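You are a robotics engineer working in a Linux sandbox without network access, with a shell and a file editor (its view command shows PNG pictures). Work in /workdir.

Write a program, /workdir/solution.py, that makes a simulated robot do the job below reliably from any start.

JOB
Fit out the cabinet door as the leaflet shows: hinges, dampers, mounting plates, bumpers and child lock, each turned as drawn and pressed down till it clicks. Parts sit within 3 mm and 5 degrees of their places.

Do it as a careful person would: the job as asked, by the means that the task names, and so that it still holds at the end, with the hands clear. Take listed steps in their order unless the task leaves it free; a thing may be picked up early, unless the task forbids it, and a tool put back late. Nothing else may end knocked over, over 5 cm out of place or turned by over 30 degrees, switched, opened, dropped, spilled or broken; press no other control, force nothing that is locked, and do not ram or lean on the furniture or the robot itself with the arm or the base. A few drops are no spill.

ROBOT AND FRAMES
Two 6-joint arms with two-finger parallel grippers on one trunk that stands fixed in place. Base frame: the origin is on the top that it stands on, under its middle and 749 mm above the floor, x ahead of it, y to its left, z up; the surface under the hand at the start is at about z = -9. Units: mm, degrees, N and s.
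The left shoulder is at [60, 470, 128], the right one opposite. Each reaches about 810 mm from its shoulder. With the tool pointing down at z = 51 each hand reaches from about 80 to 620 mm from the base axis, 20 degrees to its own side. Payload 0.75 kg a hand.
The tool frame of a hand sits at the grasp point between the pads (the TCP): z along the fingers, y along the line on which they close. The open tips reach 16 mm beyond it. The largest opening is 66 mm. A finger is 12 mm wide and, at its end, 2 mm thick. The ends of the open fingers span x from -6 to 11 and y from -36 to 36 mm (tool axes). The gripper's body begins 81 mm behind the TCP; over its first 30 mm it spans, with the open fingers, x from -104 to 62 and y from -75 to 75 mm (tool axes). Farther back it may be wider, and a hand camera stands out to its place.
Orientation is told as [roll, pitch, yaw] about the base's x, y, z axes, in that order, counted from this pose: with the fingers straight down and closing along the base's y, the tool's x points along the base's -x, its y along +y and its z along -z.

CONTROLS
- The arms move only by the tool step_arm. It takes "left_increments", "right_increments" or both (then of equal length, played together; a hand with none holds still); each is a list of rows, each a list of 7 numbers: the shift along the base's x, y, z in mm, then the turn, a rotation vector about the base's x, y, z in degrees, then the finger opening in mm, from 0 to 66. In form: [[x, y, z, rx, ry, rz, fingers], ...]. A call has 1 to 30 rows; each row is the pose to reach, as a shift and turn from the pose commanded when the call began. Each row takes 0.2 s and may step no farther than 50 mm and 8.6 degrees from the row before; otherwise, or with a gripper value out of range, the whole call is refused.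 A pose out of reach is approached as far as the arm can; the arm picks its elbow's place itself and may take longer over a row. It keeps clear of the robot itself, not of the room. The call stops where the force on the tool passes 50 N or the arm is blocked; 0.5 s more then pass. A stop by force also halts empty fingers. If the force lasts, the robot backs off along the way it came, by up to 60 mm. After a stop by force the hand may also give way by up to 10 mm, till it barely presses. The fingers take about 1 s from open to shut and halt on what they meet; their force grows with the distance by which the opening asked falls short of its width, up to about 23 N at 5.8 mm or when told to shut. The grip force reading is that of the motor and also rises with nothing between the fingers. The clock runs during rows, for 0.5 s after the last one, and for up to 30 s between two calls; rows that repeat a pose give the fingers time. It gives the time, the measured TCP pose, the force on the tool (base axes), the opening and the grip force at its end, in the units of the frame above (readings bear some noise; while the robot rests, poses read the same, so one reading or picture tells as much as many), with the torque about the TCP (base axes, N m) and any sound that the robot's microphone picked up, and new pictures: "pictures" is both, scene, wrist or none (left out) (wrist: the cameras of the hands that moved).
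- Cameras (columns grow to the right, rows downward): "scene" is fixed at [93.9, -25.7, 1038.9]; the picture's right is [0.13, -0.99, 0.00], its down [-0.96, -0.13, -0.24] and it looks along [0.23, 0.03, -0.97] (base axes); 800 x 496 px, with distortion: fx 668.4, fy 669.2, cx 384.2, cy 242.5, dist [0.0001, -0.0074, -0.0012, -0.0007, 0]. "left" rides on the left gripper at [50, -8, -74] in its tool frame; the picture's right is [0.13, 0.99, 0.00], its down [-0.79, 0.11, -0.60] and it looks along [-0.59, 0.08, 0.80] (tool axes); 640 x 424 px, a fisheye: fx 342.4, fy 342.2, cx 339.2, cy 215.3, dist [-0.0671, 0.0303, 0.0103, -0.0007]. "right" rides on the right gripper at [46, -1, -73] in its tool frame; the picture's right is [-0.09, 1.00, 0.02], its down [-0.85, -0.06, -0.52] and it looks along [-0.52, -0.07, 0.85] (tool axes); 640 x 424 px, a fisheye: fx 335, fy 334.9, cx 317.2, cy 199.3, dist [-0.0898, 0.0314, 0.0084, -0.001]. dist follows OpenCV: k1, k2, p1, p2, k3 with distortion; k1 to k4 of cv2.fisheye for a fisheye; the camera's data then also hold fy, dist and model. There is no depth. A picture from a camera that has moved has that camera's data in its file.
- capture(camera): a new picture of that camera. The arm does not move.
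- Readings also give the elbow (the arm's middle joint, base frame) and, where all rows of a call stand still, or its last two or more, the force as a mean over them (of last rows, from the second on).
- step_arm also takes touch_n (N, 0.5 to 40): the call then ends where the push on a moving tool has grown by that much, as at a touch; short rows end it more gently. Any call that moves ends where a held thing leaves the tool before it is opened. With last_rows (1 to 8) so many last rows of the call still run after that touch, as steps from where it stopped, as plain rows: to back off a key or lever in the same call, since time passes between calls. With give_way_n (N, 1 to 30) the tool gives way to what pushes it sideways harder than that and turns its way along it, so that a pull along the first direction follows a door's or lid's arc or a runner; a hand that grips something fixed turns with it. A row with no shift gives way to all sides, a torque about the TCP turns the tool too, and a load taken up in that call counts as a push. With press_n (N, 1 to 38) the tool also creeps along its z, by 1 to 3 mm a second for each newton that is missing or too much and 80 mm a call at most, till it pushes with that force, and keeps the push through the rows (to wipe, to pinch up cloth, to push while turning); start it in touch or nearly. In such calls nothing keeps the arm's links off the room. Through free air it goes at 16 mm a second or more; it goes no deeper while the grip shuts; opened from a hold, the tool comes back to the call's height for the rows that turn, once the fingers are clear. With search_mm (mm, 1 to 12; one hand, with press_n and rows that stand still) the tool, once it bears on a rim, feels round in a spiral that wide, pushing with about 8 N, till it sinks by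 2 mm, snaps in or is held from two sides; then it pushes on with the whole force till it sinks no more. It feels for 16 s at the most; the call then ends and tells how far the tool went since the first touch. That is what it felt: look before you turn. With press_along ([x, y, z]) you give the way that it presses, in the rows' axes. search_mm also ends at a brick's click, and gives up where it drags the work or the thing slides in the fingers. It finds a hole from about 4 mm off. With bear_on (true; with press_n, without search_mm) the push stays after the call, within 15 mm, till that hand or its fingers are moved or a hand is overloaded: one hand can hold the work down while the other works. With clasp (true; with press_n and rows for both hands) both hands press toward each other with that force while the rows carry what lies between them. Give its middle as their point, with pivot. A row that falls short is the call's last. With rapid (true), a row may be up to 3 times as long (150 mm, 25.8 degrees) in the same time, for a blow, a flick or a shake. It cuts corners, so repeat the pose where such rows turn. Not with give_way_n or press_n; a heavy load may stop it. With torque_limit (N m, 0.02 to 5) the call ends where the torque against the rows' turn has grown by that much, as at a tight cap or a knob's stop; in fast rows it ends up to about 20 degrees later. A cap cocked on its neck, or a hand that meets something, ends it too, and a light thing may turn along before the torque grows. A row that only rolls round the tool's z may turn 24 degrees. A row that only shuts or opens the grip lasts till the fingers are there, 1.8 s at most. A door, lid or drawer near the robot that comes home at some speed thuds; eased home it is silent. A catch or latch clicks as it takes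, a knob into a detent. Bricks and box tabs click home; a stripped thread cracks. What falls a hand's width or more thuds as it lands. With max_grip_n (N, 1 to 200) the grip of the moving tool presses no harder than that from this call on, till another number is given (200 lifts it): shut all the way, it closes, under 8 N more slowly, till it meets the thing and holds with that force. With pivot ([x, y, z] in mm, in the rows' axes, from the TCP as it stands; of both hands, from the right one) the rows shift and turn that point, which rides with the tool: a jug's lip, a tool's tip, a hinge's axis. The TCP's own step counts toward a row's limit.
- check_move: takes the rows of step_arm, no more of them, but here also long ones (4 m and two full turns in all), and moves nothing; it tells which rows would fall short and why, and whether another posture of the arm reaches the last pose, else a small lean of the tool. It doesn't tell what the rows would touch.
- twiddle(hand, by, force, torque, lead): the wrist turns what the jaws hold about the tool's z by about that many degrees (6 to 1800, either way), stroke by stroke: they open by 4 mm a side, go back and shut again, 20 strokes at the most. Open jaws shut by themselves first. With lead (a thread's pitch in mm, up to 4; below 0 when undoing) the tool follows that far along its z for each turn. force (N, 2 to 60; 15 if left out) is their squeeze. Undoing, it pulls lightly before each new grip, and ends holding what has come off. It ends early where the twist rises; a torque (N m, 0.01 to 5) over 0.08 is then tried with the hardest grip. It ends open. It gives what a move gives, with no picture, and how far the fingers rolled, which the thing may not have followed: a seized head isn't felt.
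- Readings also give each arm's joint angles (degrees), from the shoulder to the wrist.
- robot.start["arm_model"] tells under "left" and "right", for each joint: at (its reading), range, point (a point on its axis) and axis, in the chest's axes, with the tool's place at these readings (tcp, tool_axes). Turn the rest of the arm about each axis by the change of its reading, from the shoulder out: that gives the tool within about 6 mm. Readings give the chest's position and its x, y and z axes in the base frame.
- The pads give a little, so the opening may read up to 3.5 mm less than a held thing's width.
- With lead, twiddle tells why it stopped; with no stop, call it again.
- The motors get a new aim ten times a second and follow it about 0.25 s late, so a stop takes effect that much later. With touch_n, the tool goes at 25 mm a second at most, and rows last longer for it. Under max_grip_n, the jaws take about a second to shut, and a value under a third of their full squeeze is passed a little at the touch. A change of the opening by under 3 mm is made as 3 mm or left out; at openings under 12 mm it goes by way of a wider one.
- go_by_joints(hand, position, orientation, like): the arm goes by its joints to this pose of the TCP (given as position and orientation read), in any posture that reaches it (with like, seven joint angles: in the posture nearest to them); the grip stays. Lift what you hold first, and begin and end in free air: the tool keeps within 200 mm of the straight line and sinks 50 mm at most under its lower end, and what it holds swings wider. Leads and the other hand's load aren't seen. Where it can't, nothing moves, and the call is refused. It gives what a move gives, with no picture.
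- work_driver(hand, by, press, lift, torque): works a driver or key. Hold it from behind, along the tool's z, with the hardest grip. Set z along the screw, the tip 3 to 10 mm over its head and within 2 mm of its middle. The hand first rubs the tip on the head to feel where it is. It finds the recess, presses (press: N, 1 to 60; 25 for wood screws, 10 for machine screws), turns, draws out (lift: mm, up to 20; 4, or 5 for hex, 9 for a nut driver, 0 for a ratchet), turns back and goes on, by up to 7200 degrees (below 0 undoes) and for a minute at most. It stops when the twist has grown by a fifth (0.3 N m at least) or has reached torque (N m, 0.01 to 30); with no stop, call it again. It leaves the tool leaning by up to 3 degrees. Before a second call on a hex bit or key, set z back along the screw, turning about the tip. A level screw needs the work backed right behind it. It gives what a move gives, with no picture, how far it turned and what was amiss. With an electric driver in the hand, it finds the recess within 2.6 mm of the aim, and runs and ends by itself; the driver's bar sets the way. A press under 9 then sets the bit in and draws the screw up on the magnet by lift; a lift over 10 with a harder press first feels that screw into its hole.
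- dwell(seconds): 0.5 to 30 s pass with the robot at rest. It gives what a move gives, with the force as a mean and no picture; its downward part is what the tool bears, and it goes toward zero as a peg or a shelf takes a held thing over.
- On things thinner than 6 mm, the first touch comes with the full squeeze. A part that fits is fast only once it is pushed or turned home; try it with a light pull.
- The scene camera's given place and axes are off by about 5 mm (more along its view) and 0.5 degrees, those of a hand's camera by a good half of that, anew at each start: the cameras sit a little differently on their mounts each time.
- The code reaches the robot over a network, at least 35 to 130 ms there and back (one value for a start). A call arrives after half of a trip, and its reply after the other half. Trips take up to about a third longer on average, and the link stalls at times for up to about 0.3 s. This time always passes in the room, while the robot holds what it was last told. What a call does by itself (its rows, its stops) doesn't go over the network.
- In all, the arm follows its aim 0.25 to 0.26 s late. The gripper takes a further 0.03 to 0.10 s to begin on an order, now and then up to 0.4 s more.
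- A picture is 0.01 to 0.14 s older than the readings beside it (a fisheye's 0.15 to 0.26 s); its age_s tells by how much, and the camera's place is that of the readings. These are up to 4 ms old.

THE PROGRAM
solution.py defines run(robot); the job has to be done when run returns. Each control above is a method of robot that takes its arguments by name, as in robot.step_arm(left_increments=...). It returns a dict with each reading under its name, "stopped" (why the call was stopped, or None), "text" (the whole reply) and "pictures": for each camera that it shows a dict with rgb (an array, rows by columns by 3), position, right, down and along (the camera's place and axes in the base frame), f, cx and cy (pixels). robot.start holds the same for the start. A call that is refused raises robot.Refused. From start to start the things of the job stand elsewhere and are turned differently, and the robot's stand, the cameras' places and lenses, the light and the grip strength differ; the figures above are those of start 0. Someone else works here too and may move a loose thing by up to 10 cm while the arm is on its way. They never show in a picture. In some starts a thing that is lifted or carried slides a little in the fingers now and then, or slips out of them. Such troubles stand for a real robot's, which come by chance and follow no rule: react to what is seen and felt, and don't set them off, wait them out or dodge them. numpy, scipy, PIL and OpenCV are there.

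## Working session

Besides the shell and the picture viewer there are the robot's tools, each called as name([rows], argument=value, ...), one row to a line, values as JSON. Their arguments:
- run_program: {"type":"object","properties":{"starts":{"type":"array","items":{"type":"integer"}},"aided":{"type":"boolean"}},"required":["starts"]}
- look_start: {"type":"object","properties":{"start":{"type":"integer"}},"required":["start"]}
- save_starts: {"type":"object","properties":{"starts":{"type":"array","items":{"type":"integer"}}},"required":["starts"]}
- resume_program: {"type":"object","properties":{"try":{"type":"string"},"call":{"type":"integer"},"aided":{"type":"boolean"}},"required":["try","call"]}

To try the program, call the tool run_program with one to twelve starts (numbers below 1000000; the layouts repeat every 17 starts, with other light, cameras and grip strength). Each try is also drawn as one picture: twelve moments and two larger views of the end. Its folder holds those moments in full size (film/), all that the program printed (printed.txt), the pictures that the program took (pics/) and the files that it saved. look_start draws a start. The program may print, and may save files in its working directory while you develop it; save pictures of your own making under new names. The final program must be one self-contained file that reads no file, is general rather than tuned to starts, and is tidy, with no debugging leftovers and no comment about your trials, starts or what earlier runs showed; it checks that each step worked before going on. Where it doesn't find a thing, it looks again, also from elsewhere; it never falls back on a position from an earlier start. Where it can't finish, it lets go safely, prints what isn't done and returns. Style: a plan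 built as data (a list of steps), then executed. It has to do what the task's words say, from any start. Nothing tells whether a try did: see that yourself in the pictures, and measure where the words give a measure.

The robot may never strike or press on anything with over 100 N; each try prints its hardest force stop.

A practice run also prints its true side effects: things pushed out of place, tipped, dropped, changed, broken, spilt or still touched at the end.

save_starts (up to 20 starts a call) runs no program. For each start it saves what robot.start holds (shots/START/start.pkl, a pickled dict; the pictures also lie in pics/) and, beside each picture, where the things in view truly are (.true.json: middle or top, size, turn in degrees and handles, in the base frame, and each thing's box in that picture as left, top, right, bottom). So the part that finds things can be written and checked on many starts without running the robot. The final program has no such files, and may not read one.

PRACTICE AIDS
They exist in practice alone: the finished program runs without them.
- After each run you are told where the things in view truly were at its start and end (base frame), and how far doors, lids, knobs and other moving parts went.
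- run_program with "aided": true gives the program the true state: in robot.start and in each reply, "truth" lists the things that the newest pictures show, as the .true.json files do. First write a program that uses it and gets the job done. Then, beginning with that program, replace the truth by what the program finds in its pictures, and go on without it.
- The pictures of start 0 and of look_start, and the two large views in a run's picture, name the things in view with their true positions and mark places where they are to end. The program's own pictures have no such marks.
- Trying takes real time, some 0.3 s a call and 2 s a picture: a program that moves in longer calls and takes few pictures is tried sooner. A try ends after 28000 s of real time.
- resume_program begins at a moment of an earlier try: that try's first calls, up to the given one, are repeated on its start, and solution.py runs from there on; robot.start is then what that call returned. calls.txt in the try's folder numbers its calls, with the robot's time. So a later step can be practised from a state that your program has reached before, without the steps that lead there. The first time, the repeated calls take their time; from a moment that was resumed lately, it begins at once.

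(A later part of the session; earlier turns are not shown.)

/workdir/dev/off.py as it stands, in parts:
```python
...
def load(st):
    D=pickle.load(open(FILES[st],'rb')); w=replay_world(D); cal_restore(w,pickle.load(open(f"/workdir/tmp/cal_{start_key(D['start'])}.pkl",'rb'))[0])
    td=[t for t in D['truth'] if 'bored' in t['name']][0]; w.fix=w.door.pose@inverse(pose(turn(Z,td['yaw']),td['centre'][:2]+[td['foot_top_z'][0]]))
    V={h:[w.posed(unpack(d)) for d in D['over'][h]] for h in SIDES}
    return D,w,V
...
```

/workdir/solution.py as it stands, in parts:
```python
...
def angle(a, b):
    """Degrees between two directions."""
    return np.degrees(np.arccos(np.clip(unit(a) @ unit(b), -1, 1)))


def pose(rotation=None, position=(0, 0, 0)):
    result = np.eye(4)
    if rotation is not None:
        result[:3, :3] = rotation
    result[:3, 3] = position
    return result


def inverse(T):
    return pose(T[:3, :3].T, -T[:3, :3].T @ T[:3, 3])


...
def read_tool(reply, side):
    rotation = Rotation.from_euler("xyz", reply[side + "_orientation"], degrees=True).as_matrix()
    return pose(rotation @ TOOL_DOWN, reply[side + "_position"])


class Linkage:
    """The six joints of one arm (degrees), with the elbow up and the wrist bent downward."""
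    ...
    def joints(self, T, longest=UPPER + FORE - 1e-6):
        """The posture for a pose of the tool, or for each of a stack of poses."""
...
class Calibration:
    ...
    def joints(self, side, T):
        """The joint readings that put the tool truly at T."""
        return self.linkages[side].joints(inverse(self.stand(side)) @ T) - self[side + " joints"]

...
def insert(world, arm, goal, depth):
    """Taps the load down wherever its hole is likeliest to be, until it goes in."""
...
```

```bash
cd /workdir && cat src/70_world.py src/80_planner.py
```

```text
# ---------------------------------------------------------------- the work place

@dataclass(eq=False)
class Thing:
    """Something on the table; the pose of an arm's load is in the tool frame."""
    kind: str
    shape: Shape
    pose: np.ndarray
    clicked: bool = False
    presses: int = 0

    @property
    def centre(self):
        return apply(self.pose, self.shape.centre)

    def gaps(self, cloud, far=25.0):
        """Distance to each of these balls, up to far."""
        local, gaps = (cloud[:, :3] - self.pose[:3, 3]) @ self.pose[:3, :3], np.full(len(cloud), far)
        near = (abs(local - self.shape.centre) - self.shape.half).max(1) - cloud[:, 3] < far
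        if near.any():
            gaps[near] = np.minimum(self.shape.distance(local[near]) - cloud[near, 3], far)
        return gaps

    def hides(self, points, eye):
        back = inverse(self.pose)
        return self.shape.hides(apply(back, points), apply(back, eye), 0)


@functools.cache
def finger_screen(gap):
    return Shape(fingers(gap) + finger_roots(gap), spacing=30)


def placed(cloud, T):
    return np.c_[apply(T, cloud[:, :3]), cloud[:, 3]]


class World:
    """What is known of the table, and the ways of looking at it and of moving over it."""

    CRUISE = 122.0
    PARKED = np.array([-5.0, -15, 105, 0, 90, 0])

    def __init__(self, robot):
        self.robot, self.working = robot, None
        self.arms = [Arm(robot, side) for side in SIDES]
        self.forget()

    def forget(self):
        self.calibration = Calibration(self.robot.start)
        for arm in self.arms:
            arm.calibration = self.calibration
        self.slabs, self.parts, self.searched, self.failures = {}, [], [], []
        self.fixtures = [Thing("robot", Shape([rod((x, y, -20), (x, y, top), radius, "black")], spacing=500), np.eye(4))
                         for x, y, top, radius in ROBOT_COLUMNS]
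        self.scale, self.shapes, self.stale = 0.0, {}, False
        self.surveys = []       # what each survey has left lacking
        self.refresh()

    @property
    def table(self):
        return self.calibration["table"][0]

    @property
    def door(self):
        return next((slab for slab in self.slabs.values() if slab.kind == "door"), None)

    @property
    def things(self):
        return [*self.slabs.values(), *self.parts, *self.fixtures]

    def refresh(self):
        """Takes over the calibration's newest scale and places."""
        if abs(self.calibration["scale"][0] - self.scale) > 4e-4:
            self.scale = self.calibration["scale"][0]
            self.shapes = {kind: nominal_shape(kind).scaled(self.scale) for kind in MODELS}
        for name, slab in self.slabs.items():
            slab.shape, slab.pose = self.shapes[slab.kind], self.calibration.slab(name)

    def add_slab(self, kind, T):
        name = f"{kind} {len(self.calibration.blocks)}"
        self.calibration.declare(name, [T[0, 3], T[1, 3], heading(T)], [60, 60, 20])
        self.slabs[name] = Thing(kind, self.shapes[kind], T)
        return name

    def name_of(self, slab):
        return next(name for name in self.slabs if self.slabs[name] is slab)

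    def shift(self, slab, T):
        """Gives a slab a new pose, together with the parts on it."""
        for part in self.parts:
            if (abs(apply(inverse(slab.pose), part.centre)) < slab.shape.half + 6)[:2].all():
                part.pose = T @ inverse(slab.pose) @ part.pose
        slab.pose = T

    @contextlib.contextmanager
    def without(self, part):
        self.parts.remove(part)
        try:
            yield
        finally:
            self.parts.append(part)

    def look(self, arm):
        arm.settle()
        picture = self.robot.capture(camera=arm.side)["pictures"][arm.side]
        view = self.posed(View(picture, arm.side, arm.joints, arm.gap))
        if arm.load:
            view.screens.append((arm.load.shape, view.tool @ arm.load.pose, 1.0))
        return view

    def posed(self, view):
        """The view, with its camera placed by the newest calibration."""
        view.tool = self.calibration.tool(view.side, view.joints)
        view.camera = view.tool @ self.calibration.mount(view.side)
        view.screens = [(finger_screen(round(view.gap)), view.tool, 1.0)]
        return view

    def screened(self, view, *exposed):
        """The view with all the known things but these as screens."""
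        things = [thing for thing in self.things if thing not in exposed]
        return view.varied(screens=view.screens + [(thing.shape, thing.pose, 0.3) for thing in things])

    def sight(self, view, name, fit):
        """Feeds a slab's fit to the calibration."""
        self.calibration.add(view.side, view.joints, name, view.camera, fit, self.scale)
        self.refresh()
        self.posed(view)

    def floor(self, places):
        """The height of the table or slab at each place."""
        heights = np.full(np.shape(places)[:-1], self.table)
        for slab in self.slabs.values():
            local = (np.asarray(places)[..., :2] - slab.pose[:2, 3]) @ slab.pose[:2, :2]
            for solid in slab.shape.solids:
                low, high = solid.points.min(0), solid.points.max(0)
                inside = ((local > low[:2]) & (local < high[:2])).all(-1)
                heights = np.maximum(heights, self.table + high[2] * inside)
        return heights

    def seats(self, kind):
        """The poses in which such parts are to end."""
        return [self.door.pose @ pose(None, np.multiply(place, self.scale)) for place in SEATS[kind]]

    def gaps(self, cloud):
        """Distance from each ball of a cloud to the table and to all that stands on it."""
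        return np.min([cloud[:, 2] - cloud[:, 3] - self.table] + [thing.gaps(cloud) for thing in self.things], axis=0)

    def clearance(self, cloud):
        return self.gaps(cloud).min()

    def nearest_arm(self, place):
        return min(self.arms, key=lambda arm: np.linalg.norm(arm.linkage.shoulder - place))

    def searches(self, spot):
        """For each search of a spot that was in vain, whether something like a part showed all the same."""
        return [hint for other, hint in self.searched if np.linalg.norm((spot - other)[:2]) < 14]

    def lacking(self):
        """The kinds of part, largest first, of which one is not accounted for."""
        known = [thing.kind for thing in self.things + [arm.load for arm in self.arms if arm.load]]
        return [kind for kind, count in COUNTS.items() if known.count(kind) < count]

    @staticmethod
    def cloud(arm):
        """The hand with its load, in the tool frame."""
        hand = hand_cloud(round(max(arm.gap, arm.opening)))
        return hand if arm.load is None else np.vstack([hand, placed(arm.load.shape.cloud, arm.load.pose)])

    def aloft(self, arm, q, height):
        """The posture, raised till all of the hand is that high over the table."""
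        cloud = self.cloud(arm)
        for _ in range(4):
            lack = self.table + height - (apply(arm.pose_at(q), cloud[:, :3])[:, 2] - cloud[:, 3]).min()
            q = arm.raised(q, lack) if lack > 2 else q
        return q

    def route(self, arm, goal, height, swing, folded):
        """The postures up, across and down to a goal; on the way the arm may swing outward and fold in."""
        ends = [self.aloft(arm, q, height) for q in (arm.joints, goal)]
        stops = [np.r_[q[0] - swing, q[1:]] for q in ends]
        if folded:
            stops[1:1] = [np.r_[q[0], self.PARKED[1:5], q[5]] for q in stops]
        legs = [(a, b) for a, b in itertools.pairwise([ends[0], *stops, ends[1]]) if (a != b).any()]
        across = ends[:1] + [self.aloft(arm, q, height) for a, b in legs for q in arm.between(a, b, 38, 6.5)]
        up, down = ([arm.raised(low, rise) for rise in np.arange(22, (arm.pose_at(high) - arm.pose_at(low))[2, 3], 22)]
                    for low, high in zip((arm.joints, goal), ends))
        return up, across, down[::-1] + [goal]

    def travel(self, arm, goal):
        """Moves to a posture over the tops of the things, once the other arm is out of the way."""
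        if self.working not in (None, arm):
            self.park(self.working)
        self.working, cloud = arm, self.cloud(arm)

        def room(postures):
            return min(self.clearance(placed(cloud, arm.pose_at(q))) for q in postures)

        if apart(arm.tool, arm.pose_at(goal))[0] < 150 and room(arm.between(arm.joints, goal, 12, 5)) >= 22:
            return arm.follow([goal], 30)
        for swing, folded, rise in itertools.product((0, 12), (False, True), (0, 60)):
            up, across, down = self.route(arm, goal, self.CRUISE + rise, swing, folded)
            if room(across) >= min(12, room([across[0], across[-1]]) - 3) and room(down) > -2:
                return arm.follow(up + across + down, 24 if arm.load else 46)
        raise Trouble(f"the {arm.side} arm has no free way")

    def park(self, arm):
        self.travel(arm, self.PARKED)
        self.working = None


# ---------------------------------------------------------------- choosing grasps and places to set parts down

@dataclass
class Handling:
    """How a kind of part is handled, in its own frame and at nominal size."""
    depth: float        # how far it sinks into its seat
    top: tuple          # where it is pressed home
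    aside: tuple        # a shift by which it comes down on the rim of its hole
    pinches: list       # closing axis, a point, how far the fingertips reach past it, width and cost
    stands: list        # upward direction and cost on a level face


HANDLING = {
    "hinge": Handling(11, (0, 9, 66), (4.5, 0, 0),
                      [(X, (0, 11, 46), 1, 17.8, 0), (X, (0, 11, 30), 1, 17.8, 0.2), (Y, (0, 12.65, 48), 1, 19.3, 4)],
                      [(Z, 0), ((0, 0.94, -0.33), 0.5), ((0, -0.98, 0.19), 0.5)]),
    "damper": Handling(7.4, (0, 0, 19.2), (0, -7, 0),
                       [(X, (0, 0, 9), 1, 23.8, 0), (Y, (0, 1.78, 13), 1, 21.45, 2), (Z, (0, 2, 5.9), 1, 26.6, 1)],
                       [(Z, 0.7), (Y, 0), ((0, -0.95, 0.3), 0), (-Y, 0.5), (X, 0), (-X, 0), (-Z, 0)]),
    "plate": Handling(44.3, (0, 0, 52), (4.5, -1.5, 0),
                      [(Y, (0, 0, 46), 1, 7.4, 0), (X, (0, 0, 46), 1, 10.7, 0.3),
                       (X, (0, 0, 14), 1, 10.7, 1), (X, (0, 5, 32.2), 3.5, 49.6, 2)],
                      [(Y, 2), ((0, -0.79, -0.61), 2), ((0, -0.91, 0.41), 2), (Z, 5)]),
    "bumper": Handling(8, (0, 0, 9), (5, 0, 0),
                       [(X, (0, 0, 4.5), 1, 13.8, 0), (X, (0, 0, 2.5), 1, 13.8, 0.5),
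                        (X, (0, 0, -4.5), 1, 4.9, 2), (Z, (0, 0, 0.5), 1, 17, 4)],
                       [(Y, 1), (-Y, 1), (-Z, 0), (Z, 20)]),
    "lock": Handling(10, (0, 0, 40), (4.5, 0, 0),
                     [(X, (0, 0, 8), 1, 46, 0), (Y, (0, 0, 7), 1, 26, 0)],
                     [(Y, 0), (-Y, 0), (X, 1.5), (-X, 1.5), (Z, 5)]),
}
PLAYS = {7.0: 0.0, 4.5: 0.3, 2.5: 1.0}  # room on each side of a part between the open fingers, and its cost
RETREAT = 32.0


@dataclass(eq=False)
class Grasp:
    pose: np.ndarray    # the tool in the part's frame
    width: float
    cost: float = 0.0
    rough: bool = False     # good enough to carry the part, but not to fit it


@dataclass(eq=False)
class Place:
    """A pose for a part; in a hole of a slab it has a depth."""
    pose: np.ndarray
    cost: float = 0.0
    depth: float = 0.0
    slab: Thing = None
    final: bool = False

    @property
    def release(self):
        """The pose from which the part finds the rest of the way by itself."""
        return shifted(self.pose, (self.depth > 0) * (1 + self.depth / 7) * Z)

    def tracker(self):
        """A function that gives the pose, wherever its slab is seen later on."""
        if self.slab is None:
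            return lambda: self.pose
        relative = inverse(self.slab.pose) @ self.pose
        return lambda: self.slab.pose @ relative


@dataclass
class Hold:
    """The hand of an arm on a part at one place."""
    arm: Arm
    grasp: Grasp
    place: Place
    opening: float
    cost: float

    @property
    def tool(self):
        return self.place.release @ self.grasp.pose


def backed(T, distance):
    return T @ pose(None, -distance * Z)


@functools.cache
def grasps(kind, scale):
    """The ways to pinch a part without touching it elsewhere."""
    cloud, result = nominal_shape(kind).cloud[:, :3] * scale, []
    for axis, point, reach, width, cost in HANDLING[kind].pinches:
        for closing, degrees in itertools.product((axis, -axis), range(0, 360, 10)):
            along = turn(axis, degrees) @ np.roll(axis, 1)
            T = pose(np.c_[np.cross(closing, along), closing, along], np.multiply(point, scale) + reach * along) @ pose(None, -TIP)
            swept = np.vstack([apply(inverse(backed(T, distance)), cloud) for distance in range(0, 30, 3)])
            if finger_screen(round(width * scale + 4)).distance(swept).min() > 1:
                result.append(Grasp(T, width * scale, cost))
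    return result


def rough_grasps(world, part):
    """For many attitudes of the hand, the pinch with the most room that holds a part just as it lies."""
    steps = np.arange(-part.shape.radius - 6, part.shape.radius + 6, 1.25)
    plane = np.dstack(np.meshgrid(steps, steps)) @ [X, Z]
    tips = hand_cloud(0)[hand_cloud(0)[:, 2] > -20] - np.r_[TIP, 0]
    result = []
    for yaw, roll, pitch in itertools.product(range(0, 360, 15), (-22, 0, 22), (-20, 0, 20)):
        T = inverse(part.pose) @ pose(turn(Z, yaw) @ turn(X, roll) @ turn(Y, pitch) @ TOOL_DOWN, part.centre)
        sides = [1e5 - part.shape.cast(eye, unit(apply(T, plane).reshape(-1, 3) - eye))[0] for eye in apply(T, [1e5 * Y, -1e5 * Y])]
        sides = np.maximum(sides, -99).reshape(2, *plane.shape[:2])
        front, back, thickness = (cv2.dilate(layer, np.ones((16, 7)), anchor=(3, 15)) for layer in (*sides, sum(sides)))
        width = front + back
        slope, skew = width - cv2.erode(width, np.ones((3, 3))), 1 - thickness / width
        costs = 2 + 1.5 * slope + 15 * skew + np.linalg.norm(plane, axis=2) / 20
        cells = np.flatnonzero((width > 4) & (width < 54) & (slope < 1.6) & (skew < 0.2))
        options = []
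        for cell in cells[::1 + len(cells) // 20]:
            middle = plane.reshape(-1, 3)[cell] + (front - back).flat[cell] / 2 * Y
            options.append(Grasp(T @ pose(None, middle - TIP), width.flat[cell], costs.flat[cell], True))
        if options:
            clouds = [placed(tips + np.sign(tips[:, 1:2]) * [0, g.width / 2 + 2.5, 0, 0], part.pose @ g.pose @ pose(None, TIP))
                      for g in options]
            room, play = (thing.gaps(np.vstack(clouds)).reshape(len(options), -1).min(1) for thing in (world, part))
            for option, mm in zip(options, play):
                option.cost += 2 * max(2 - mm, 0) ** 2
            result.append(options[np.argmin(tightness(room) + [g.cost for g in options])])
    return result


def variants(kind, place):
    """The place in all the turns that look the same."""
    turns = range(0, 360, 15) if kind == "bumper" else [0]
    return [replace(place, pose=place.pose @ pose(turn(Z, degrees))) for degrees in turns]


def free_spots(world):
    """Level, empty spots on the slabs and on the table between them and the arms, each with its free radius."""
    chart = Chart((90, -540), (560, 540))
    heights = world.floor(chart.places)
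    feet = [apply(slab.pose, slab.shape.corners) for slab in world.slabs.values()] + [arm.linkage.shoulder for arm in world.arms]
    bounds = ConvexHull(np.vstack(feet)[:, :2]).equations
    free = (chart.places @ bounds[:, :2].T + bounds[:, 2]).max(2) < 30
    free &= cv2.morphologyEx(heights, cv2.MORPH_GRADIENT, np.ones((3, 3))) < 0.5
    free &= (chart.places[..., 0] > 180) | (abs(chart.places[..., 1]) < 350)
    for thing in world.things:
        free &= ~chart.over(thing, 6) | (thing in world.slabs.values())
        for hole in thing.shape.holes:
            free &= np.linalg.norm(chart.places - apply(thing.pose, hole.centre)[:2], axis=2) > hole.radius - 5
    room = cv2.distanceTransform(np.pad(free, 1).astype(np.uint8), cv2.DIST_L2, 5)[1:-1, 1:-1] * chart.CELL
    merits, spots = np.minimum(room, 55) - np.linalg.norm(chart.places - world.door.centre[:2], axis=2) / 100, []
    while len(spots) < 16 and merits.max() > 22:
        cell = np.unravel_index(merits.argmax(), merits.shape)
        spots.append((np.r_[chart.places[cell], heights[cell]], room[cell]))
        merits[np.linalg.norm(chart.places - chart.places[cell], axis=2) < 95] = 0
    return spots


def resting_places(world, kind, stands):
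    """Where a part can be set down to be taken anew: on a free spot, or in its holder on a board."""
    shape, handling, places = world.shapes[kind], HANDLING[kind], []
    for (spot, room), (up, cost), yaw in itertools.product(free_spots(world), stands, range(0, 360, 30)):
        if room > shape.radius + 5:
            rotation = turn(Z, yaw) @ resting(up)
            T = pose(rotation, np.r_[(spot - rotation @ shape.centre)[:2], spot[2] - (shape.corners @ rotation[2]).min()])
            places.append(Place(T, cost + 20 / (room - shape.radius) + abs(spot[1]) / 500))
    for board in world.slabs.values():
        for T in HOLDERS.get((board.kind, kind), []):
            T = board.pose @ pose(T[:3, :3], T[:3, 3] * world.scale)
            if all(part.gaps(placed(shape.cloud, T)).min() > 8 for part in world.parts):
                places += variants(kind, Place(T, 3, min(handling.depth, 12) * world.scale, board))
    return places


def posture_cost(arm, tools, depths):
    """The cost of each of these tool poses by its tilt and by how near to its limits the arm comes on the way."""
    lifted = tools + (depths + 20)[:, None, None] * np.outer(np.eye(4)[2], np.eye(4)[3])
    margin = np.min([arm.linkage.margin(arm.solve(T)) for T in (tools, lifted, backed(tools, RETREAT))], axis=0)
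    sight = unit(TIP - arm.calibration.mounts[arm.side][:3, 3])
    tilt, slant = (np.arccos(np.clip(-tools[:, 2, :3] @ way, -1, 1)) for way in (Z, sight))
    stretch = np.maximum(np.linalg.norm(tools[:, :2, 3] - arm.linkage.shoulder[:2], axis=1) - 600, 0) / 70
    costs = 1.2 * tilt ** 2 + np.where(depths > 0, 1, 0.3) * (slant ** 2 + 2 * tilt ** 12 + stretch ** 2) + 4 / (2 + abs(margin))
    return np.where(margin > 0.5, costs, np.inf)


def tightness(clearance):
    """The cost of passing a thing so closely."""
    return np.where(clearance > -1.2, np.maximum(2 - clearance / 2, 0) ** 2, np.inf)


def hand_room(world, gap, tools):
    """The least distance between the things and the hand at these poses."""
    least = world.clearance(np.vstack([placed(hand_cloud(round(gap)), T) for T in tools]))
    points = np.vstack([apply(thing.pose, thing.shape.cloud[:, :3]) for thing in world.things])
    points = np.vstack([apply(inverse(T), points) for T in tools])
    points = points[np.linalg.norm(points + 15 * Z, axis=1) < 45 + gap / 2]
    return min([least, *finger_screen(round(gap)).distance(points)])


def rate(world, arm, grasp, place):
    """A hold's cost: the open hand comes and goes along its fingers, the shut one straight up and down."""
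    T = place.release @ grasp.pose
    shut = hand_room(world, grasp.width, [shifted(T, height * Z) for height in (8, 20, 40, 70)])
    way = [T, backed(T, RETREAT / 2), *(shifted(backed(T, RETREAT), height * Z) for height in (0, 25, 55))]
    best = Hold(arm, grasp, place, 66, np.inf)
    for play, cost in PLAYS.items() if grasp.width else [(0, 0)]:
        if cost + tightness(shut) < best.cost:
            opening = min(grasp.width + 2 * play, 66)
            cost += tightness(min(shut, hand_room(world, opening, way)))
            best = min(best, Hold(arm, grasp, place, opening, cost), key=lambda hold: hold.cost)
    best.cost += 0.7 * sum(np.less(apart(T, failed), (15, 14)).all() for failed in world.failures) ** 2
    best.cost += grasp.cost / 2 + posture_cost(arm, T[None], np.array([place.depth]))[0]
    return best


def hopeful_costs(world, places, hands):
    """The least that each hand, an arm and a grasp, can cost at each place."""
    poses, depths = np.array([place.release for place in places]), np.array([place.depth for place in places])
    floors = np.where([place.cost > 0 for place in places], world.floor(poses[:, :3, 3]), world.table)
    costs = np.full((len(places), len(hands)), np.inf)
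    for column, (arm, grasp) in enumerate(hands):
        tools = poses @ grasp.pose
        rows, cloud = np.flatnonzero((tools[:, 2, 2] < -0.45) & ~(grasp.rough & (depths > 0))), hand_cloud(round(grasp.width + 5))
        if len(rows):
            lowest = (tools[rows, 2, :3] @ cloud[:, :3].T - cloud[:, 3]).min(1) + tools[rows, 2, 3]
            costs[rows, column] = posture_cost(arm, tools[rows], depths[rows]) + tightness(lowest - floors[rows]) + grasp.cost / 2
    return costs


def cheapest_moves(costs, tolls, starts, ends):
    """The cheapest chain of moves (row, column, row) from a start to an end; each stop on the way has a toll."""
    to_go = np.where(ends, 0, np.inf)
    for _ in range(7):
        onward = (costs + to_go[:, None]).min(0)
        to_go = np.where(ends, 0, (costs + onward).min(1) + tolls)
    row = (costs[:starts] + onward).min(1).argmin()
    moves = []
    while not ends[row] and (costs[row] + onward).min() < np.inf:
        column = (costs[row] + onward).argmin()
        moves.append((row, column, row := (costs[:, column] + to_go).argmin()))
    return moves


def plan_moves(world, part, seat, extra=(), holder=None):
    """The moves, each a hold to take the part and one to set it down, that bring a part to its seat."""
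    hands = [(arm, grasp) for arm in world.arms for grasp in (*grasps(part.kind, world.scale), *extra)]
    starts = variants(part.kind, Place(part.pose))
    places = starts + variants(part.kind, seat) + resting_places(world, part.kind, HANDLING[part.kind].stands)
    if holder:
        hands.append((holder, replace(holder.grasp, pose=inverse(part.pose))))
    costs, holds = hopeful_costs(world, places, hands), {}
    if holder:
        costs[:len(starts)] = np.inf
        costs[0, -1], holds[0, len(hands) - 1] = 0, None
    tolls = np.array([3 + place.cost if place.cost else np.inf for place in places])
    ends = np.array([place.final for place in places])
    while moves := cheapest_moves(costs, tolls, len(starts), ends):
        unrated = {(row, column) for start, column, end in moves for row in (start, end)} - set(holds)
        if not unrated:
            break
        for row, column in unrated:
            holds[row, column] = rate(world, *hands[column], places[row])
            costs[row, column] = holds[row, column].cost
    return [(holds[start, column], holds[end, column]) for start, column, end in moves]


def plan_pick(world, part, seat):
    """The hold to take a part with, on its way to a seat."""
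    with world.without(part):
        moves = plan_moves(world, part, seat)
        if not moves or moves[0][0].cost > 4:
            moves = plan_moves(world, part, seat, rough_grasps(world, part))
    if not moves:
        raise Trouble(f"there is no way to bring the {part.kind} to its seat")
    say("plan", describe(moves))  #D
    return moves[0][0]


def plan_release(world, arm, seat):
    """The hold to set an arm's load down with: in its seat, on the way there, or else as it hangs."""
    if moves := plan_moves(world, arm.load, seat, holder=arm):
        say("release", describe(moves))  #D
        return moves[0][1]
    grasp = replace(arm.grasp, pose=inverse(arm.load.pose), rough=True)
    stands = HANDLING[arm.load.kind].stands + [((arm.tool @ arm.load.pose)[2, :3], 25), (-grasp.pose[:3, 2], 30)]
    places = resting_places(world, arm.load.kind, stands)
    costs = hopeful_costs(world, places, [(arm, grasp)])[:, 0] + [place.cost for place in places]
    holds = (rate(world, arm, grasp, places[row]) for row in np.argsort(costs) if costs[row] < np.inf)
    if hold := next((hold for hold in holds if hold.cost < np.inf), None):
        say("release anywhere", show(hold))  #D
        return hold
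    raise Trouble(f"there is no place for the {arm.load.kind}")


def plan_press(world, part, seat):
    """The hold that sets the edge of the shut fingertips level on the top of a part."""
    top, holds = apply(seat.pose, np.multiply(HANDLING[part.kind].top, world.scale)), []
    with world.without(part):
        for arm, lean, swing, spin in itertools.product(world.arms, (0, 10, 20, 30, 38), range(-90, 91, 30), (-90, 90)):
            x, y, _ = top - arm.linkage.shoulder
            rotation = turn(Z, np.degrees(np.arctan2(y, x)) + swing) @ turn(Y, -lean) @ turn(Z, spin) @ TOOL_DOWN
            edge = TIP - 1.7 * np.sign(rotation[2, 1].round(3)) * Y
            T = pose(rotation, top - rotation @ edge)
            if arm.linkage.margin(arm.solve(T)) > 0:
                holds.append(rate(world, arm, Grasp(inverse(seat.pose) @ T, 0, lean / 15), replace(seat, depth=0)))
    best = min(holds, key=lambda hold: hold.cost, default=None)
    if best is None or best.cost == np.inf:
        raise Trouble(f"the {part.kind} is out of reach")
    return best
```

```bash
cd /workdir && cat exp/debug.py; cat build.sh; ls runs/033_start370/pics | grep json | tail -70 | tr '\n' ' '; cat runs/033_start370/pics/$(ls runs/033_start370/pics | grep json | tail -20 | head -1); grep -n go_by runs/033_start370/calls.txt | tr '\n' ';'
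```

```text
import pickle, time, os
np.set_printoptions(precision=1, suppress=True, linewidth=200)
DBG = dict(n=0, notes=[], k=0, robot=None, world=None)
DROP = os.path.exists('/workdir/tmp/DROP'); RNG = np.random.default_rng()
class Spy:
    def __init__(s, robot):
        s.r = robot; s.start = s.last = robot.start; s.Refused = robot.Refused; s.n = 0; s.truth = []
    def __getattr__(s, k):
        def f(**kw):
            if k == 'step_arm' and DROP and DBG['world']:
                (key, rows), = kw.items(); arm = [a for a in DBG['world'].arms if a.side in key][0]
                if arm.load and not arm.halted and len(rows) >= 10 and np.linalg.norm(rows[-1][:2]) > 80 and DBG.setdefault('drops', []).count(arm.load.kind) < 1 and RNG.random() < .45:
                    DBG['drops'].append(arm.load.kind); n = RNG.integers(4, len(rows) - 1)
                    s.r.step_arm(**{key: rows[:n - 1] + [r[:6] + [min(arm.gap + 14, 66)] for r in rows[n - 1:n + 2]]})
                    s.last = r = s.r.step_arm(**{key: [[0] * 7] * 3}); s.n += 2
                    return {**r, 'stopped': 'TEST DROP'}
            r = getattr(s.r, k)(**kw); s.n += 1
            if 't' in r: s.last = r
            if r.get('truth'): s.truth = r['truth']
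            for l in r['text'].splitlines():
                if l.startswith('heard'): note('<' + l + '>')
            return r
        return f
def spy(robot):
    DBG['robot'] = Spy(robot); return DBG['robot']
def note(s): DBG['notes'].append(s)
def say(*a):
    r = DBG['robot']
    print('%4d %4d' % (r.last['t'], r.n) if r else '', *a, '{' + ' '.join(DBG['notes']) + '}' if DBG['notes'] else '', flush=True, file=LOG() if r else None); DBG['notes'].clear()
    DBG['n'] += a[0] == 'TROUBLE'
    if r and (r.last['t'] > (6500 if DROP else 4200) or DBG['n'] > (24 if DROP else 11)): print('ABORT', flush=True); os._exit(0)
@functools.cache
def LOG(): return open('log.txt', 'w')
def troubled(e):
    import traceback
    say('TROUBLE', e if isinstance(e, Trouble) else traceback.format_exc())
def degs(o): return np.r_[o[:3], np.degrees(o[3:])]
def show(h):
    T = h.place.pose @ h.grasp.pose
    return '%s t%d%s o%.0f c%.1f' % ('SEAT' if h.place.final else 'HOLDER' if h.place.depth else '(%d,%d)up%s' % (*h.place.pose[:2, 3], ''.join('%+d' % round(x) for x in h.place.pose[2, :3])), angle(T[:3, 2], -Z), '^' if T[2, 0] > .1 else 'v' if T[2, 0] < -.1 else '', (h.opening - h.grasp.width) / 2, h.cost)
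def describe(M):
    return ' | '.join('%s%.0f %s > %s' % (b.arm.side[0].upper() + '~' * b.grasp.rough, b.grasp.width, '' if a is None else show(a) if i == 0 else show(a).split(' ', 1)[1], show(b)) for i, (a, b) in enumerate(M))
def pack(v):
    return dict(png=cv2.imencode('.jpg', v.rgb, [cv2.IMWRITE_JPEG_QUALITY, 97, cv2.IMWRITE_JPEG_SAMPLING_FACTOR, 0x111111])[1], f=v.focal[0], fy=v.focal[1], cx=v.middle[0], cy=v.middle[1], dist=v.distortion[3::-1], side=v.side, joints=v.joints, gap=v.gap)
def world_state(w):
    c = w.calibration
    return dict(v={k: getattr(c, k) for k in ('blocks', 'values', 'expected', 'spreads', 'mounts')}, scale=w.scale, slabs={n: (t.kind, t.pose) for n, t in w.slabs.items()}, parts=[(p.kind, p.pose, p.clicked) for p in w.parts],
                leaf=[(t.shape.solids[0].points, t.pose) for t in w.fixtures if t.kind == 'leaflet'], loads=[a.load and (a.load.kind, a.load.pose, vars(a.grasp)) for a in w.arms])
def world_restore(w, S):
    vars(w.calibration).update(copy.deepcopy(S['v'])); w.scale = S['scale']; w.shapes = {k: nominal_shape(k).scaled(w.scale) for k in MODELS}
    w.slabs = {n: Thing(k, w.shapes[k], T) for n, (k, T) in S['slabs'].items()}; w.parts = [Thing(k, w.shapes[k], T, c) for k, T, c in S['parts']]
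    w.fixtures += [Thing('leaflet', Shape([Solid(P, 'white')], spacing=500), T) for P, T in S['leaf']]
    for a, l in zip(w.arms, S['loads']):
        if l: a.load = Thing(l[0], w.shapes[l[0]], l[1]); a.grasp = Grasp(**l[2]); a.opening = 0.
def keep(tag, views, world, **kw):
    r = DBG['robot']
    if not r: return
    DBG['world'] = world = world or DBG['world']
    start = {**r.start, 'pictures': {k: {**p, 'rgb': None} for k, p in r.start['pictures'].items()}}
    pickle.dump(dict(views=[pack(v) for v in views], world=world_state(world), truth=r.truth, start=start, **kw), open('k%04d_%s.pkl' % (r.n, tag), 'wb'))
def start_key(start): return '/workdir/tmp/world_%d_%d_%d.pkl' % (start['left_position'][0] * 10, start['right_position'][2] * 10, start['pictures']['left']['f'] * 10)
def restore(w):
    DBG['world'] = w
    if not os.path.exists('/workdir/tmp/USE_CACHE') or not os.path.exists(start_key(w.robot.start)): return False
    world_restore(w, pickle.load(open(start_key(w.robot.start), 'rb')))
    for a in w.arms[::-1]: w.park(a)
    return True
def store(w):
    try: pickle.dump(world_state(w), open(start_key(w.robot.start), 'wb'))
    except OSError: pickle.dump(world_state(w), open(os.path.basename(start_key(w.robot.start)), 'wb'))
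#!/bin/bash
# build.sh        -> final (lines ending in #D stripped);  build.sh dev -> with debug lines
cd /workdir
if [ -n "$1" ]; then cat src/*.py exp/debug.py > solution.py; else cat src/*.py | grep -v '#D$' > solution.py; fi
python3 -c "exec(open('/workdir/solution.py').read())" && wc -l solution.py
639_right.json 642_right.json 645_right.json 648_right.json 651_right.json 654_right.json 657_right.json 661_right.json 664_right.json 667_right.json 671_right.json 675_right.json 678_right.json 681_right.json 684_right.json 690_left.json 693_left.json 696_left.json 699_left.json 702_left.json 705_left.json 709_left.json 714_left.json 720_left.json 723_left.json 735_left.json 739_left.json 742_left.json 755_left.json 759_left.json 762_left.json 765_left.json 768_left.json 771_left.json 782_left.json 785_left.json 789_left.json 815_left.json 819_left.json 822_left.json 825_left.json 829_left.json 832_left.json 847_left.json 850_left.json 853_left.json 856_left.json 860_left.json 863_left.json 874_left.json 879_left.json 882_left.json 896_left.json 899_left.json 902_left.json 905_left.json 909_left.json 912_left.json 923_left.json 928_left.json 931_left.json 947_right.json 950_right.json 953_right.json 956_right.json 961_left.json 964_left.json 976_left.json 979_left.json 983_left.json {"position": [123.6, 51.4, 222.1], "right": [0.7969, 0.5948, -0.1061], "down": [0.5151, -0.577, 0.6338], "along": [0.3157, -0.5597, -0.7662], "f": 352.3, "cx": 307.8, "cy": 216.4, "fy": 352.1, "dist": [-0.0924, 0.0252, 0.0085, -0.0018], "model": "fisheye", "age_s": 0.184}3:3 7.8 s go_by_joints;4:4 8.7 s go_by_joints;256:256 405.2 s go_by_joints;456:456 685.9 s go_by_joints;472:472 706.5 s go_by_joints;528:528 802.4 s go_by_joints;1024:1024 1589.6 s go_by_joints;1037:1037 1609.0 s go_by_joints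;1049:1049 1628.7 s go_by_joints;1063:1063 1650.8 s go_by_joints;1075:1075 1672.7 s go_by_joints;1087:1087 1694.5 s go_by_joints;1101:1101 1717.6 s go_by_joints;1113:1113 1737.2 s go_by_joints;1126:1126 1758.3 s go_by_joints;1140:1140 1778.8 s go_by_joints;1153:1153 1799.4 s go_by_joints;1166:1166 1820.0 s go_by_joints;1178:1178 1840.5 s go_by_joints;1191:1191 1861.4 s go_by_joints;1203:1203 1882.5 s go_by_joints;1230:1230 1940.4 s go_by_joints;1242:1242 1960.7 s go_by_joints;1255:1255 1979.5 s go_by_joints;1265:1265 2002.1 s go_by_joints;
```

```bash
cd /workdir && export OMP_NUM_THREADS=1 OPENBLAS_NUM_THREADS=1; sed -n '425,475p;995,1040p' runs/033_start370/calls.txt | awk '{printf "%s %s %s; ", $1,$2,$4}'; echo; cat > dev/j1.py <<'E'
import sys, json, glob, os, numpy as np
sys.path.insert(0,'/workdir')
from solution import *
np.set_printoptions(precision=1, suppress=True, linewidth=200)
run=sys.argv[1]; side=sys.argv[2]
def cam(f):
    j=json.load(open(f)); R=Rotation.from_matrix(np.array([j[k] for k in ('right','down','along')]).T).as_matrix(); return pose(R,j['position'])
fs=sorted(glob.glob(f'/workdir/runs/{run}/pics/*_{side}.json'), key=lambda f:int(os.path.basename(f).split('_')[0]))
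import pickle
st=pickle.load(open(f'/workdir/shots/{run.split("start")[1]}/start.pkl','rb'))
br=inverse(read_tool(st,side))@cam(fs[0])
L=Linkage(side)
for f in fs:
    n=int(os.path.basename(f).split('_')[0])
    if n<int(sys.argv[3]): continue
    T=cam(f)@inverse(br)
    print(n,T[:3,3],L.joints(T),'tilt %.0f'%angle(T[:3,2],-Z))
E
```

```text
425 647.7 step_arm; 426 648.6 step_arm; 427 649.4 step_arm; 428 650.3 step_arm; 429 651.4 step_arm; 430 652.4 step_arm; 431 653.5 step_arm; 432 654.7 step_arm; 433 656.0 step_arm; 434 657.1 step_arm; 435 658.9 step_arm; 436 660.0 step_arm; 437 661.0 step_arm; 438 662.5 step_arm; 439 664.0 step_arm; 440 665.8 step_arm; 441 667.0 dwell; 442 667.1 capture; 443 668.8 dwell; 444 668.9 capture; 445 671.2 step_arm; 446 672.3 dwell; 447 672.5 capture; 448 675.1 step_arm; 449 676.3 dwell; 450 677.4 dwell; 451 677.5 capture; 452 679.4 step_arm; 453 681.2 step_arm; 454 682.4 dwell; 455 685.0 step_arm; 456 685.9 go_by_joints; 457 687.1 dwell; 458 687.2 capture; 459 689.5 step_arm; 460 690.6 dwell; 461 690.7 capture; 462 693.0 step_arm; 463 694.1 dwell; 464 695.3 dwell; 465 695.4 capture; 466 697.0 step_arm; 467 698.1 step_arm; 468 699.7 step_arm; 469 701.6 step_arm; 470 702.7 dwell; 471 705.6 step_arm; 472 706.5 go_by_joints; 473 707.6 dwell; 474 707.7 capture; 475 714.7 step_arm; 995 1533.8 capture; 996 1547.8 step_arm; 997 1548.9 dwell; 998 1550.0 dwell; 999 1550.2 capture; 1000 1552.8 step_arm; 1001 1553.9 dwell; 1002 1554.0 capture; 1003 1555.7 step_arm; 1004 1556.7 step_arm; 1005 1557.8 step_arm; 1006 1558.8 step_arm; 1007 1559.9 step_arm; 1008 1561.0 step_arm; 1009 1562.0 step_arm; 1010 1563.5 step_arm; 1011 1565.9 step_arm; 1012 1567.1 dwell; 1013 1567.2 capture; 1014 1575.3 step_arm; 1015 1577.3 step_arm; 1016 1578.5 dwell; 1017 1578.6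 capture; 1018 1581.6 step_arm; 1019 1582.7 dwell; 1020 1582.9 capture; 1021 1584.9 step_arm; 1022 1586.0 dwell; 1023 1588.7 step_arm; 1024 1589.6 go_by_joints; 1025 1590.8 dwell; 1026 1590.9 capture; 1027 1596.1 step_arm; 1028 1597.2 dwell; 1029 1597.3 capture; 1030 1600.0 step_arm; 1031 1601.2 dwell; 1032 1602.3 dwell; 1033 1602.5 capture; 1034 1604.1 step_arm; 1035 1605.2 dwell; 1036 1608.1 step_arm; 1037 1609.0 go_by_joints; 1038 1610.2 dwell; 1039 1610.3 capture; 1040 1616.7 step_arm; 
```

save_starts(starts=[370])

```text
shots/370: start.pkl, pics/000_scene.true.json, pics/000_right.true.json, pics/000_left.true.json
```

```bash
cd /workdir && export OMP_NUM_THREADS=1 OPENBLAS_NUM_THREADS=1; python dev/j1.py 033_start370 right 400
```

```text
427 [ 455.1 -145.8  122.7] [ 41.2  20.5  84.1  -5.5  58.2 133. ] tilt 18
432 [ 470.2 -179.2  116.1] [31.4 31.7 65.8 10.1 83.9 36.3] tilt 10
435 [ 475.1 -176.7  122.6] [ 37.4  31.4  64.5  -5.6  83.5 -20.4] tilt 6
439 [ 481.4 -172.8  123.6] [  37.3   21.6   82.    -6.4   59.7 -105.1] tilt 18
442 [ 449.8 -148.2  134.7] [  48.3   10.9  105.2  -44.2   33.6 -118.8] tilt 44
446 [ 449.3 -148.4  106. ] [  48.2   13.3  108.1  -50.5   29.5 -111.6] tilt 44
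458 [ 473.2 -148.2  117.8] [  46.3   15.1  103.2  -48.    31.  -115.6] tilt 45
461 [494.4  37.5 196.2] [  58.5   47.4   33.8  -35.1   66.5 -133.2] tilt 47
464 [502.   34.2 112.5] [  58.    47.5   50.4  -42.3   53.  -120. ] tilt 48
487 [501.5  40.6 115.2] [  58.4   48.    49.5  -43.4   52.5 -119.6] tilt 49
489 [501.5  40.6 115.2] [  58.4   48.    49.5  -43.4   52.5 -119.6] tilt 49
492 [499.1  34.7 201.9] [  59.4   41.2   49.4  -48.1   54.4 -120.2] tilt 57
496 [497.1  36.6 101.7] [  59.5   45.3   60.5  -57.1   45.2 -104.3] tilt 56
503 [498.4  33.9 146.9] [  58.9   43.4   53.7  -47.5   51.4 -117.6] tilt 53
506 [498.2  37.6 203.9] [  59.1   42.3   45.7  -44.    56.4 -123.3] tilt 55
510 [499.7  36.3 106.3] [  59.2   45.7   58.3  -54.5   46.7 -107.5] tilt 55
520 [500.4  51.5 200.1] [  59.7   43.8   45.3  -46.9   53.1 -118.7] tilt 58
525 [143.4  11.5 179.6] [62.4 23.5 79.4 49.1 82.  80.2] tilt 48
529 [145.8  11.7  70.6] [62.  31.9 87.8 52.3 72.1 64.4] tilt 49
635 [307.2 -11.  206.2] [ 63.4  45.9  22.4  -4.8 115.9  50.3] tilt 6
639 [ 466.1 -140.9  200.8] [ 40.8  45.2  24.7  -5.  114.2  50.5] tilt 6
642 [ 560.2 -315.4  197.5] [ 19.1  46.2  23.6  -5.4 114.8  50.4] tilt 7
645 [ 478.  -582.4  200.6] [-12.4  17.5  72.   -5.8  94.8  50.7] tilt 7
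648 [ 488.6 -408.9  197.8] [ 9.8 17.7 72.1 -3.6 94.6 48.1] tilt 6
651 [ 437.9 -258.2  197.8] [31.7 17.8 72.  -5.3 94.8 50.3] tilt 7
654 [ 338.6 -137.7  198.4] [52.4 17.8 71.9 -5.2 94.7 47.7] tilt 7
657 [196.4 -58.4 198.4] [73.  17.8 71.8 -2.8 94.8 49.8] tilt 5
661 [ 163.5 -159.1  198.2] [74.6 -2.9 99.4 -4.9 87.9 49.7] tilt 7
664 [ 289.8 -250.3  198.8] [ 47.1  -3.4 100.1  -5.3  89.8  50. ] tilt 8
667 [ 384.  -376.   207.7] [19.5 -2.5 97.  -5.6 88.1 50.5] tilt 6
671 [ 380.7 -536.5  198.6] [-8.3 -3.1 99.6 -5.7 87.8 50.8] tilt 7
675 [ 241.5 -587.   200.1] [-27.5 -23.2 118.8  -5.7  90.3  51.5] tilt 8
678 [ 282.3 -458.8  197.6] [  6.  -22.7 118.7  -3.5  88.4  48.6] tilt 6
681 [ 240.4 -346.2  198.8] [ 39.1 -22.4 118.4  -5.1  90.1  49.8] tilt 8
684 [ 136.2 -260.1  197.8] [ 72.7 -22.6 118.5  -3.   88.5  49.4] tilt 5
947 [260.6  -0.9  87.4] [  68.8   32.4   69.7   -5.    76.5 -131.3] tilt 5
950 [263.4 -29.6  86.3] [ 67.2  27.4  78.4  -5.1  72.9 -47.6] tilt 5
953 [227.  -27.1  86.5] [70.5 25.1 82.  -2.9 71.5 45.5] tilt 3
956 [233.5   1.9  97.4] [ 71.8  30.   71.8  -5.   76.2 131.7] tilt 5
1045 [ 470.5 -290.9   83.8] [  25.9   20.4   90.2   -5.6   67.7 -131.1] tilt 5
1048 [ 452.2 -312.4   83.7] [ 24.4  16.1  96.8  -5.7  65.7 -47. ] tilt 5
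1051 [ 427.8 -285.8   82.8] [28.1 14.3 99.6 -3.4 64.8 46.1] tilt 3
1055 [ 448.4 -269.6   83.5] [ 29.6  18.5  93.3  -5.6  66.6 132.9] tilt 5
1059 [ 528.5 -263.3  138.9] [ 19.7  56.1  18.3  12.5 122.9  21.7] tilt 21
1062 [ 483.3 -289.1   34.1] [ 20.   56.9  42.6   8.1 117.5  17.4] tilt 38
1074 [ 468.2 -282.3   62.9] [ 20.6  49.4  50.9  10.1 114.6  19.6] tilt 36
1078 [233.3 -38.8 145.6] [ 57.9   2.2 117.2  56.5  29.7 -81.2] tilt 48
1081 [232.7 -40.7  35.1] [  58.1   15.9  123.8   93.5   23.8 -122.4] tilt 47
1087 [243.9  -9.6 131.1] [ 59.    8.3 113.4  63.3  26.3 -89.7] tilt 50
1090 [226.5  64.5 149.7] [ 58.7  43.7  47.7  42.8  91.1 -96.9] tilt 43
1094 [220.1  66.3  31.4] [  59.    49.7   60.2   45.5   78.  -107.3] tilt 44
1100 [238.5  77.8 115.5] [ 58.3  46.5  49.1  43.3  85.2 -99.6] tilt 43
1103 [389.3  96.3 146.7] [ 52.7  38.8  58.7  33.7  47.5 -56.4] tilt 46
1106 [383.7  99.4  53.2] [ 53.   44.5  66.5  43.6  37.4 -69.3] tilt 46
1112 [394.6 106.9 142.7] [ 52.2  41.5  55.5  37.1  47.5 -60.5] tilt 48
1115 [371.7 113.5 160.5] [ 70.   38.3  59.6 -41.   45.2  53.3] tilt 51
1118 [375.3 110.1  65.8] [ 69.7  44.   67.7 -53.1  36.4  69.1] tilt 51
1127 [388.2 117.5 154.1] [ 69.7  40.8  58.4 -48.5  44.   61.4] tilt 55
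1130 [ 177.7 -123.1  145.7] [ 58.2 -15.9 136.9  58.8  28.9 -83.9] tilt 48
1133 [ 173.  -122.1   39.9] [  58.8    2.   144.8  108.4   26.3 -138.3] tilt 48
1139 [200.9 -99.3 113.4] [  57.9   -6.5  136.2   80.    23.2 -107.6] tilt 50
1142 [182.4 173.  176. ] [ 84.3  31.2  70.4 -34.4  30.7  40.6] tilt 54
1145 [184.6 160.7  49.3] [ 83.9  39.   80.8 -57.2  19.9  65.8] tilt 51
1151 [186.9 179.3 139.1] [ 84.5  35.   71.5 -43.3  28.1  50.5] tilt 55
1155 [120.9  86.3 147.9] [ 72.1  22.7  86.4  49.3  48.3 -80.3] tilt 47
1159 [128.6  90.9  36.9] [ 72.   32.8  92.6  63.   37.5 -99.4] tilt 47
1165 [128.7 113.2 120.2] [ 72.7  28.2  83.8  52.2  42.9 -86.1] tilt 49
1168 [251.6 -28.9 149.9] [  53.9   46.9   42.2   36.4  117.7 -120.5] tilt 44
1171 [246.5 -28.2  33.8] [  53.5   54.5   52.6   36.1  106.4 -129.2] tilt 49
1178 [247.5 -19.  118.8] [  54.    51.8   41.1   39.6  116.9 -121.3] tilt 48
1181 [206.6  54.4 152.8] [ 67.6  13.2 102.5  52.7  23.9 -68.1] tilt 52
1185 [207.5  51.6  37.7] [  67.8   25.1  108.4   92.3   17.6 -113.1] tilt 50
1191 [213.2  81.4 125. ] [ 68.4  19.9  99.1  61.7  20.  -80.6] tilt 53
1195 [215.8 -27.6 146.3] [ 60.1   2.9 116.6  58.7  30.  -84. ] tilt 49
1198 [215.1 -23.2  41.4] [  60.5   16.7  123.2  100.9   25.6 -128.3] tilt 50
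1206 [236.1   1.4 116.5] [  61.4   10.2  115.9   80.7   21.  -105.7] tilt 53
1209 [388.3 100.2 159.1] [ 52.1  37.4  61.1  40.7  44.6 -63.2] tilt 51
1212 [384.4  96.6  55.6] [ 52.4  42.9  71.5  54.3  33.3 -80.2] tilt 50
1218 [394.3 107.5 146.2] [ 51.7  39.7  60.6  45.   42.6 -68.7] tilt 53
1222 [372.2 106.1 163.5] [ 71.   36.8  63.7 -49.9  44.5  61.9] tilt 55
1225 [368.7 113.2  69.8] [ 71.3  43.5  70.4 -63.9  35.8  78.8] tilt 56
1231 [385.9 119.  160.9] [ 70.5  40.1  60.3 -54.7  42.9  67.3] tilt 59
1235 [ 343.  -174.8  146.4] [  25.5    0.4  121.9   65.4   52.7 -111.2] tilt 53
1238 [ 344.  -177.3   63.3] [  24.9   11.7  126.9   77.2   48.4 -130.7] tilt 53
1244 [ 353.  -159.4  140.2] [  25.6    5.6  118.4   68.8   55.4 -117.2] tilt 56
1248 [221.6 -39.2 151. ] [ 58.1   0.4 121.9  74.4  28.  -97.5] tilt 55
1251 [221.3 -41.3  44.9] [  57.    15.5  127.8  109.7   31.4 -139.1] tilt 55
1257 [236.4 -17.4 114.8] [  57.7    9.   119.7   88.3   27.6 -115.4] tilt 56
1260 [ 160.6 -225.1  147.2] [  30.1  -15.   139.4   56.7   75.2 -124.2] tilt 54
1263 [ 167.3 -220.2   40.4] [  30.4    4.9  146.6   68.2   60.3 -149. ] tilt 54
1269 [ 185.4 -208.9  109.3] [  29.7   -4.3  138.8   61.5   69.8 -135.1] tilt 56
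1273 [ 348.9 -131.5  178.1] [ 72.3  17.5  95.7 -60.6  82.1 115.2] tilt 60
1276 [ 345.7 -144.5   86.1] [ 71.8  24.8 103.5 -61.6  75.4 125. ] tilt 59
1278 [ 345.7 -144.5   86. ] [ 71.8  24.8 103.5 -61.6  75.4 125. ] tilt 59
1282 [ 227.7 -302.3  150.7] [   6.3   -9.1  133.9   48.    88.9 -133.2] tilt 56
1284 [ 227.7 -302.3  150.7] [   6.3   -9.1  133.9   48.    88.9 -133.2] tilt 56
1288 [ 189.  -124.5  155.9] [ 53.7 -15.9 137.2  68.5  32.8 -93.4] tilt 53
1291 [ 182.7 -123.    50.5] [  54.1    2.5  145.3  109.7   33.7 -143.4] tilt 53
1297 [ 215.1 -103.   121.1] [  53.1   -6.1  137.    89.9   28.8 -120.7] tilt 55
1300 [217.4  57.4 163.8] [ 58.6  24.   83.3  55.   59.  -92.2] tilt 52
1303 [219.4  52.   45.3] [  58.3   33.1   93.    67.1   49.  -111.6] tilt 51
1309 [217.   67.9 126.5] [  58.8   28.5   84.3   59.8   56.5 -100.5] tilt 53
1312 [230.3  58.8 158.8] [ 56.4  44.   48.6  49.2  93.  -97.4] tilt 49
1316 [223.9  62.   42.1] [  56.7   50.2   60.5   51.6   81.1 -110.7] tilt 51
1322 [237.5  64.3 125.1] [  55.9   46.8   50.1   49.6   90.  -103.2] tilt 50
1326 [188.3  71.  170.9] [ 81.5  12.4 101.9 -50.3  17.6  55.3] tilt 55
1332 [198.5  79.7 130.3] [ 80.8  17.7 104.1 -82.7  14.3  89.5] tilt 58
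1390 [237.6  17.8 206.3] [ 71.7  44.7  24.6  -4.9 115.1   0.9] tilt 6
1394 [415.  -88.5 187.3] [ 48.9  44.7  28.7  -5.2 112.4  -1.6] tilt 8
1397 [ 530.4 -248.6  204.8] [ 27.2  44.7  24.9  -5.6 114.7   0.6] tilt 7
1400 [ 481.7 -523.4  201. ] [-4.5 15.8 74.5 -5.9 94.   0.9] tilt 7
1403 [ 473.8 -349.6  209.5] [18.  17.3 70.5 -3.8 96.6 -1.6] tilt 6
1406 [ 402.3 -211.   186.7] [39.6 18.1 73.9 -5.4 94.1  0.5] tilt 8
1409 [ 280.8 -100.2  215.2] [60.7 16.6 70.3 -3.3 96.6 -1.9] tilt 5
1413 [141.5 -47.3 193.2] [81.3 17.7 73.1 -4.8 94.3  0.1] tilt 7
1417 [ 115.3 -151.4  199.1] [ 83.3  -3.8 100.3  -5.1  87.9  -2.1] tilt 7
1420 [ 263.  -210.   209.7] [55.2 -2.7 97.  -5.3 90.2  0.2] tilt 7
1423 [ 354.  -339.3  198.9] [ 27.4  -4.3 100.8  -5.5  87.6   0.6] tilt 7
1426 [ 385.9 -492.   210.8] [-0.2 -3.6 97.9 -6.  89.8  0.9] tilt 7
1429 [ 258.6 -557.   198.2] [-19.9 -24.2 119.8  -4.1  88.4   1.1] tilt 6
1432 [ 280.4 -434.7  208. ] [ 14.1 -23.  117.1  -5.6  90.2  -1.1] tilt 7
1435 [ 216.5 -316.2  189.5] [ 47.7 -22.2 120.   -3.5  88.1   0.6] tilt 7
1438 [ 111.9 -253.1  212.7] [ 80.9 -23.8 116.7  -4.9  90.3  -2.2] tilt 6
```

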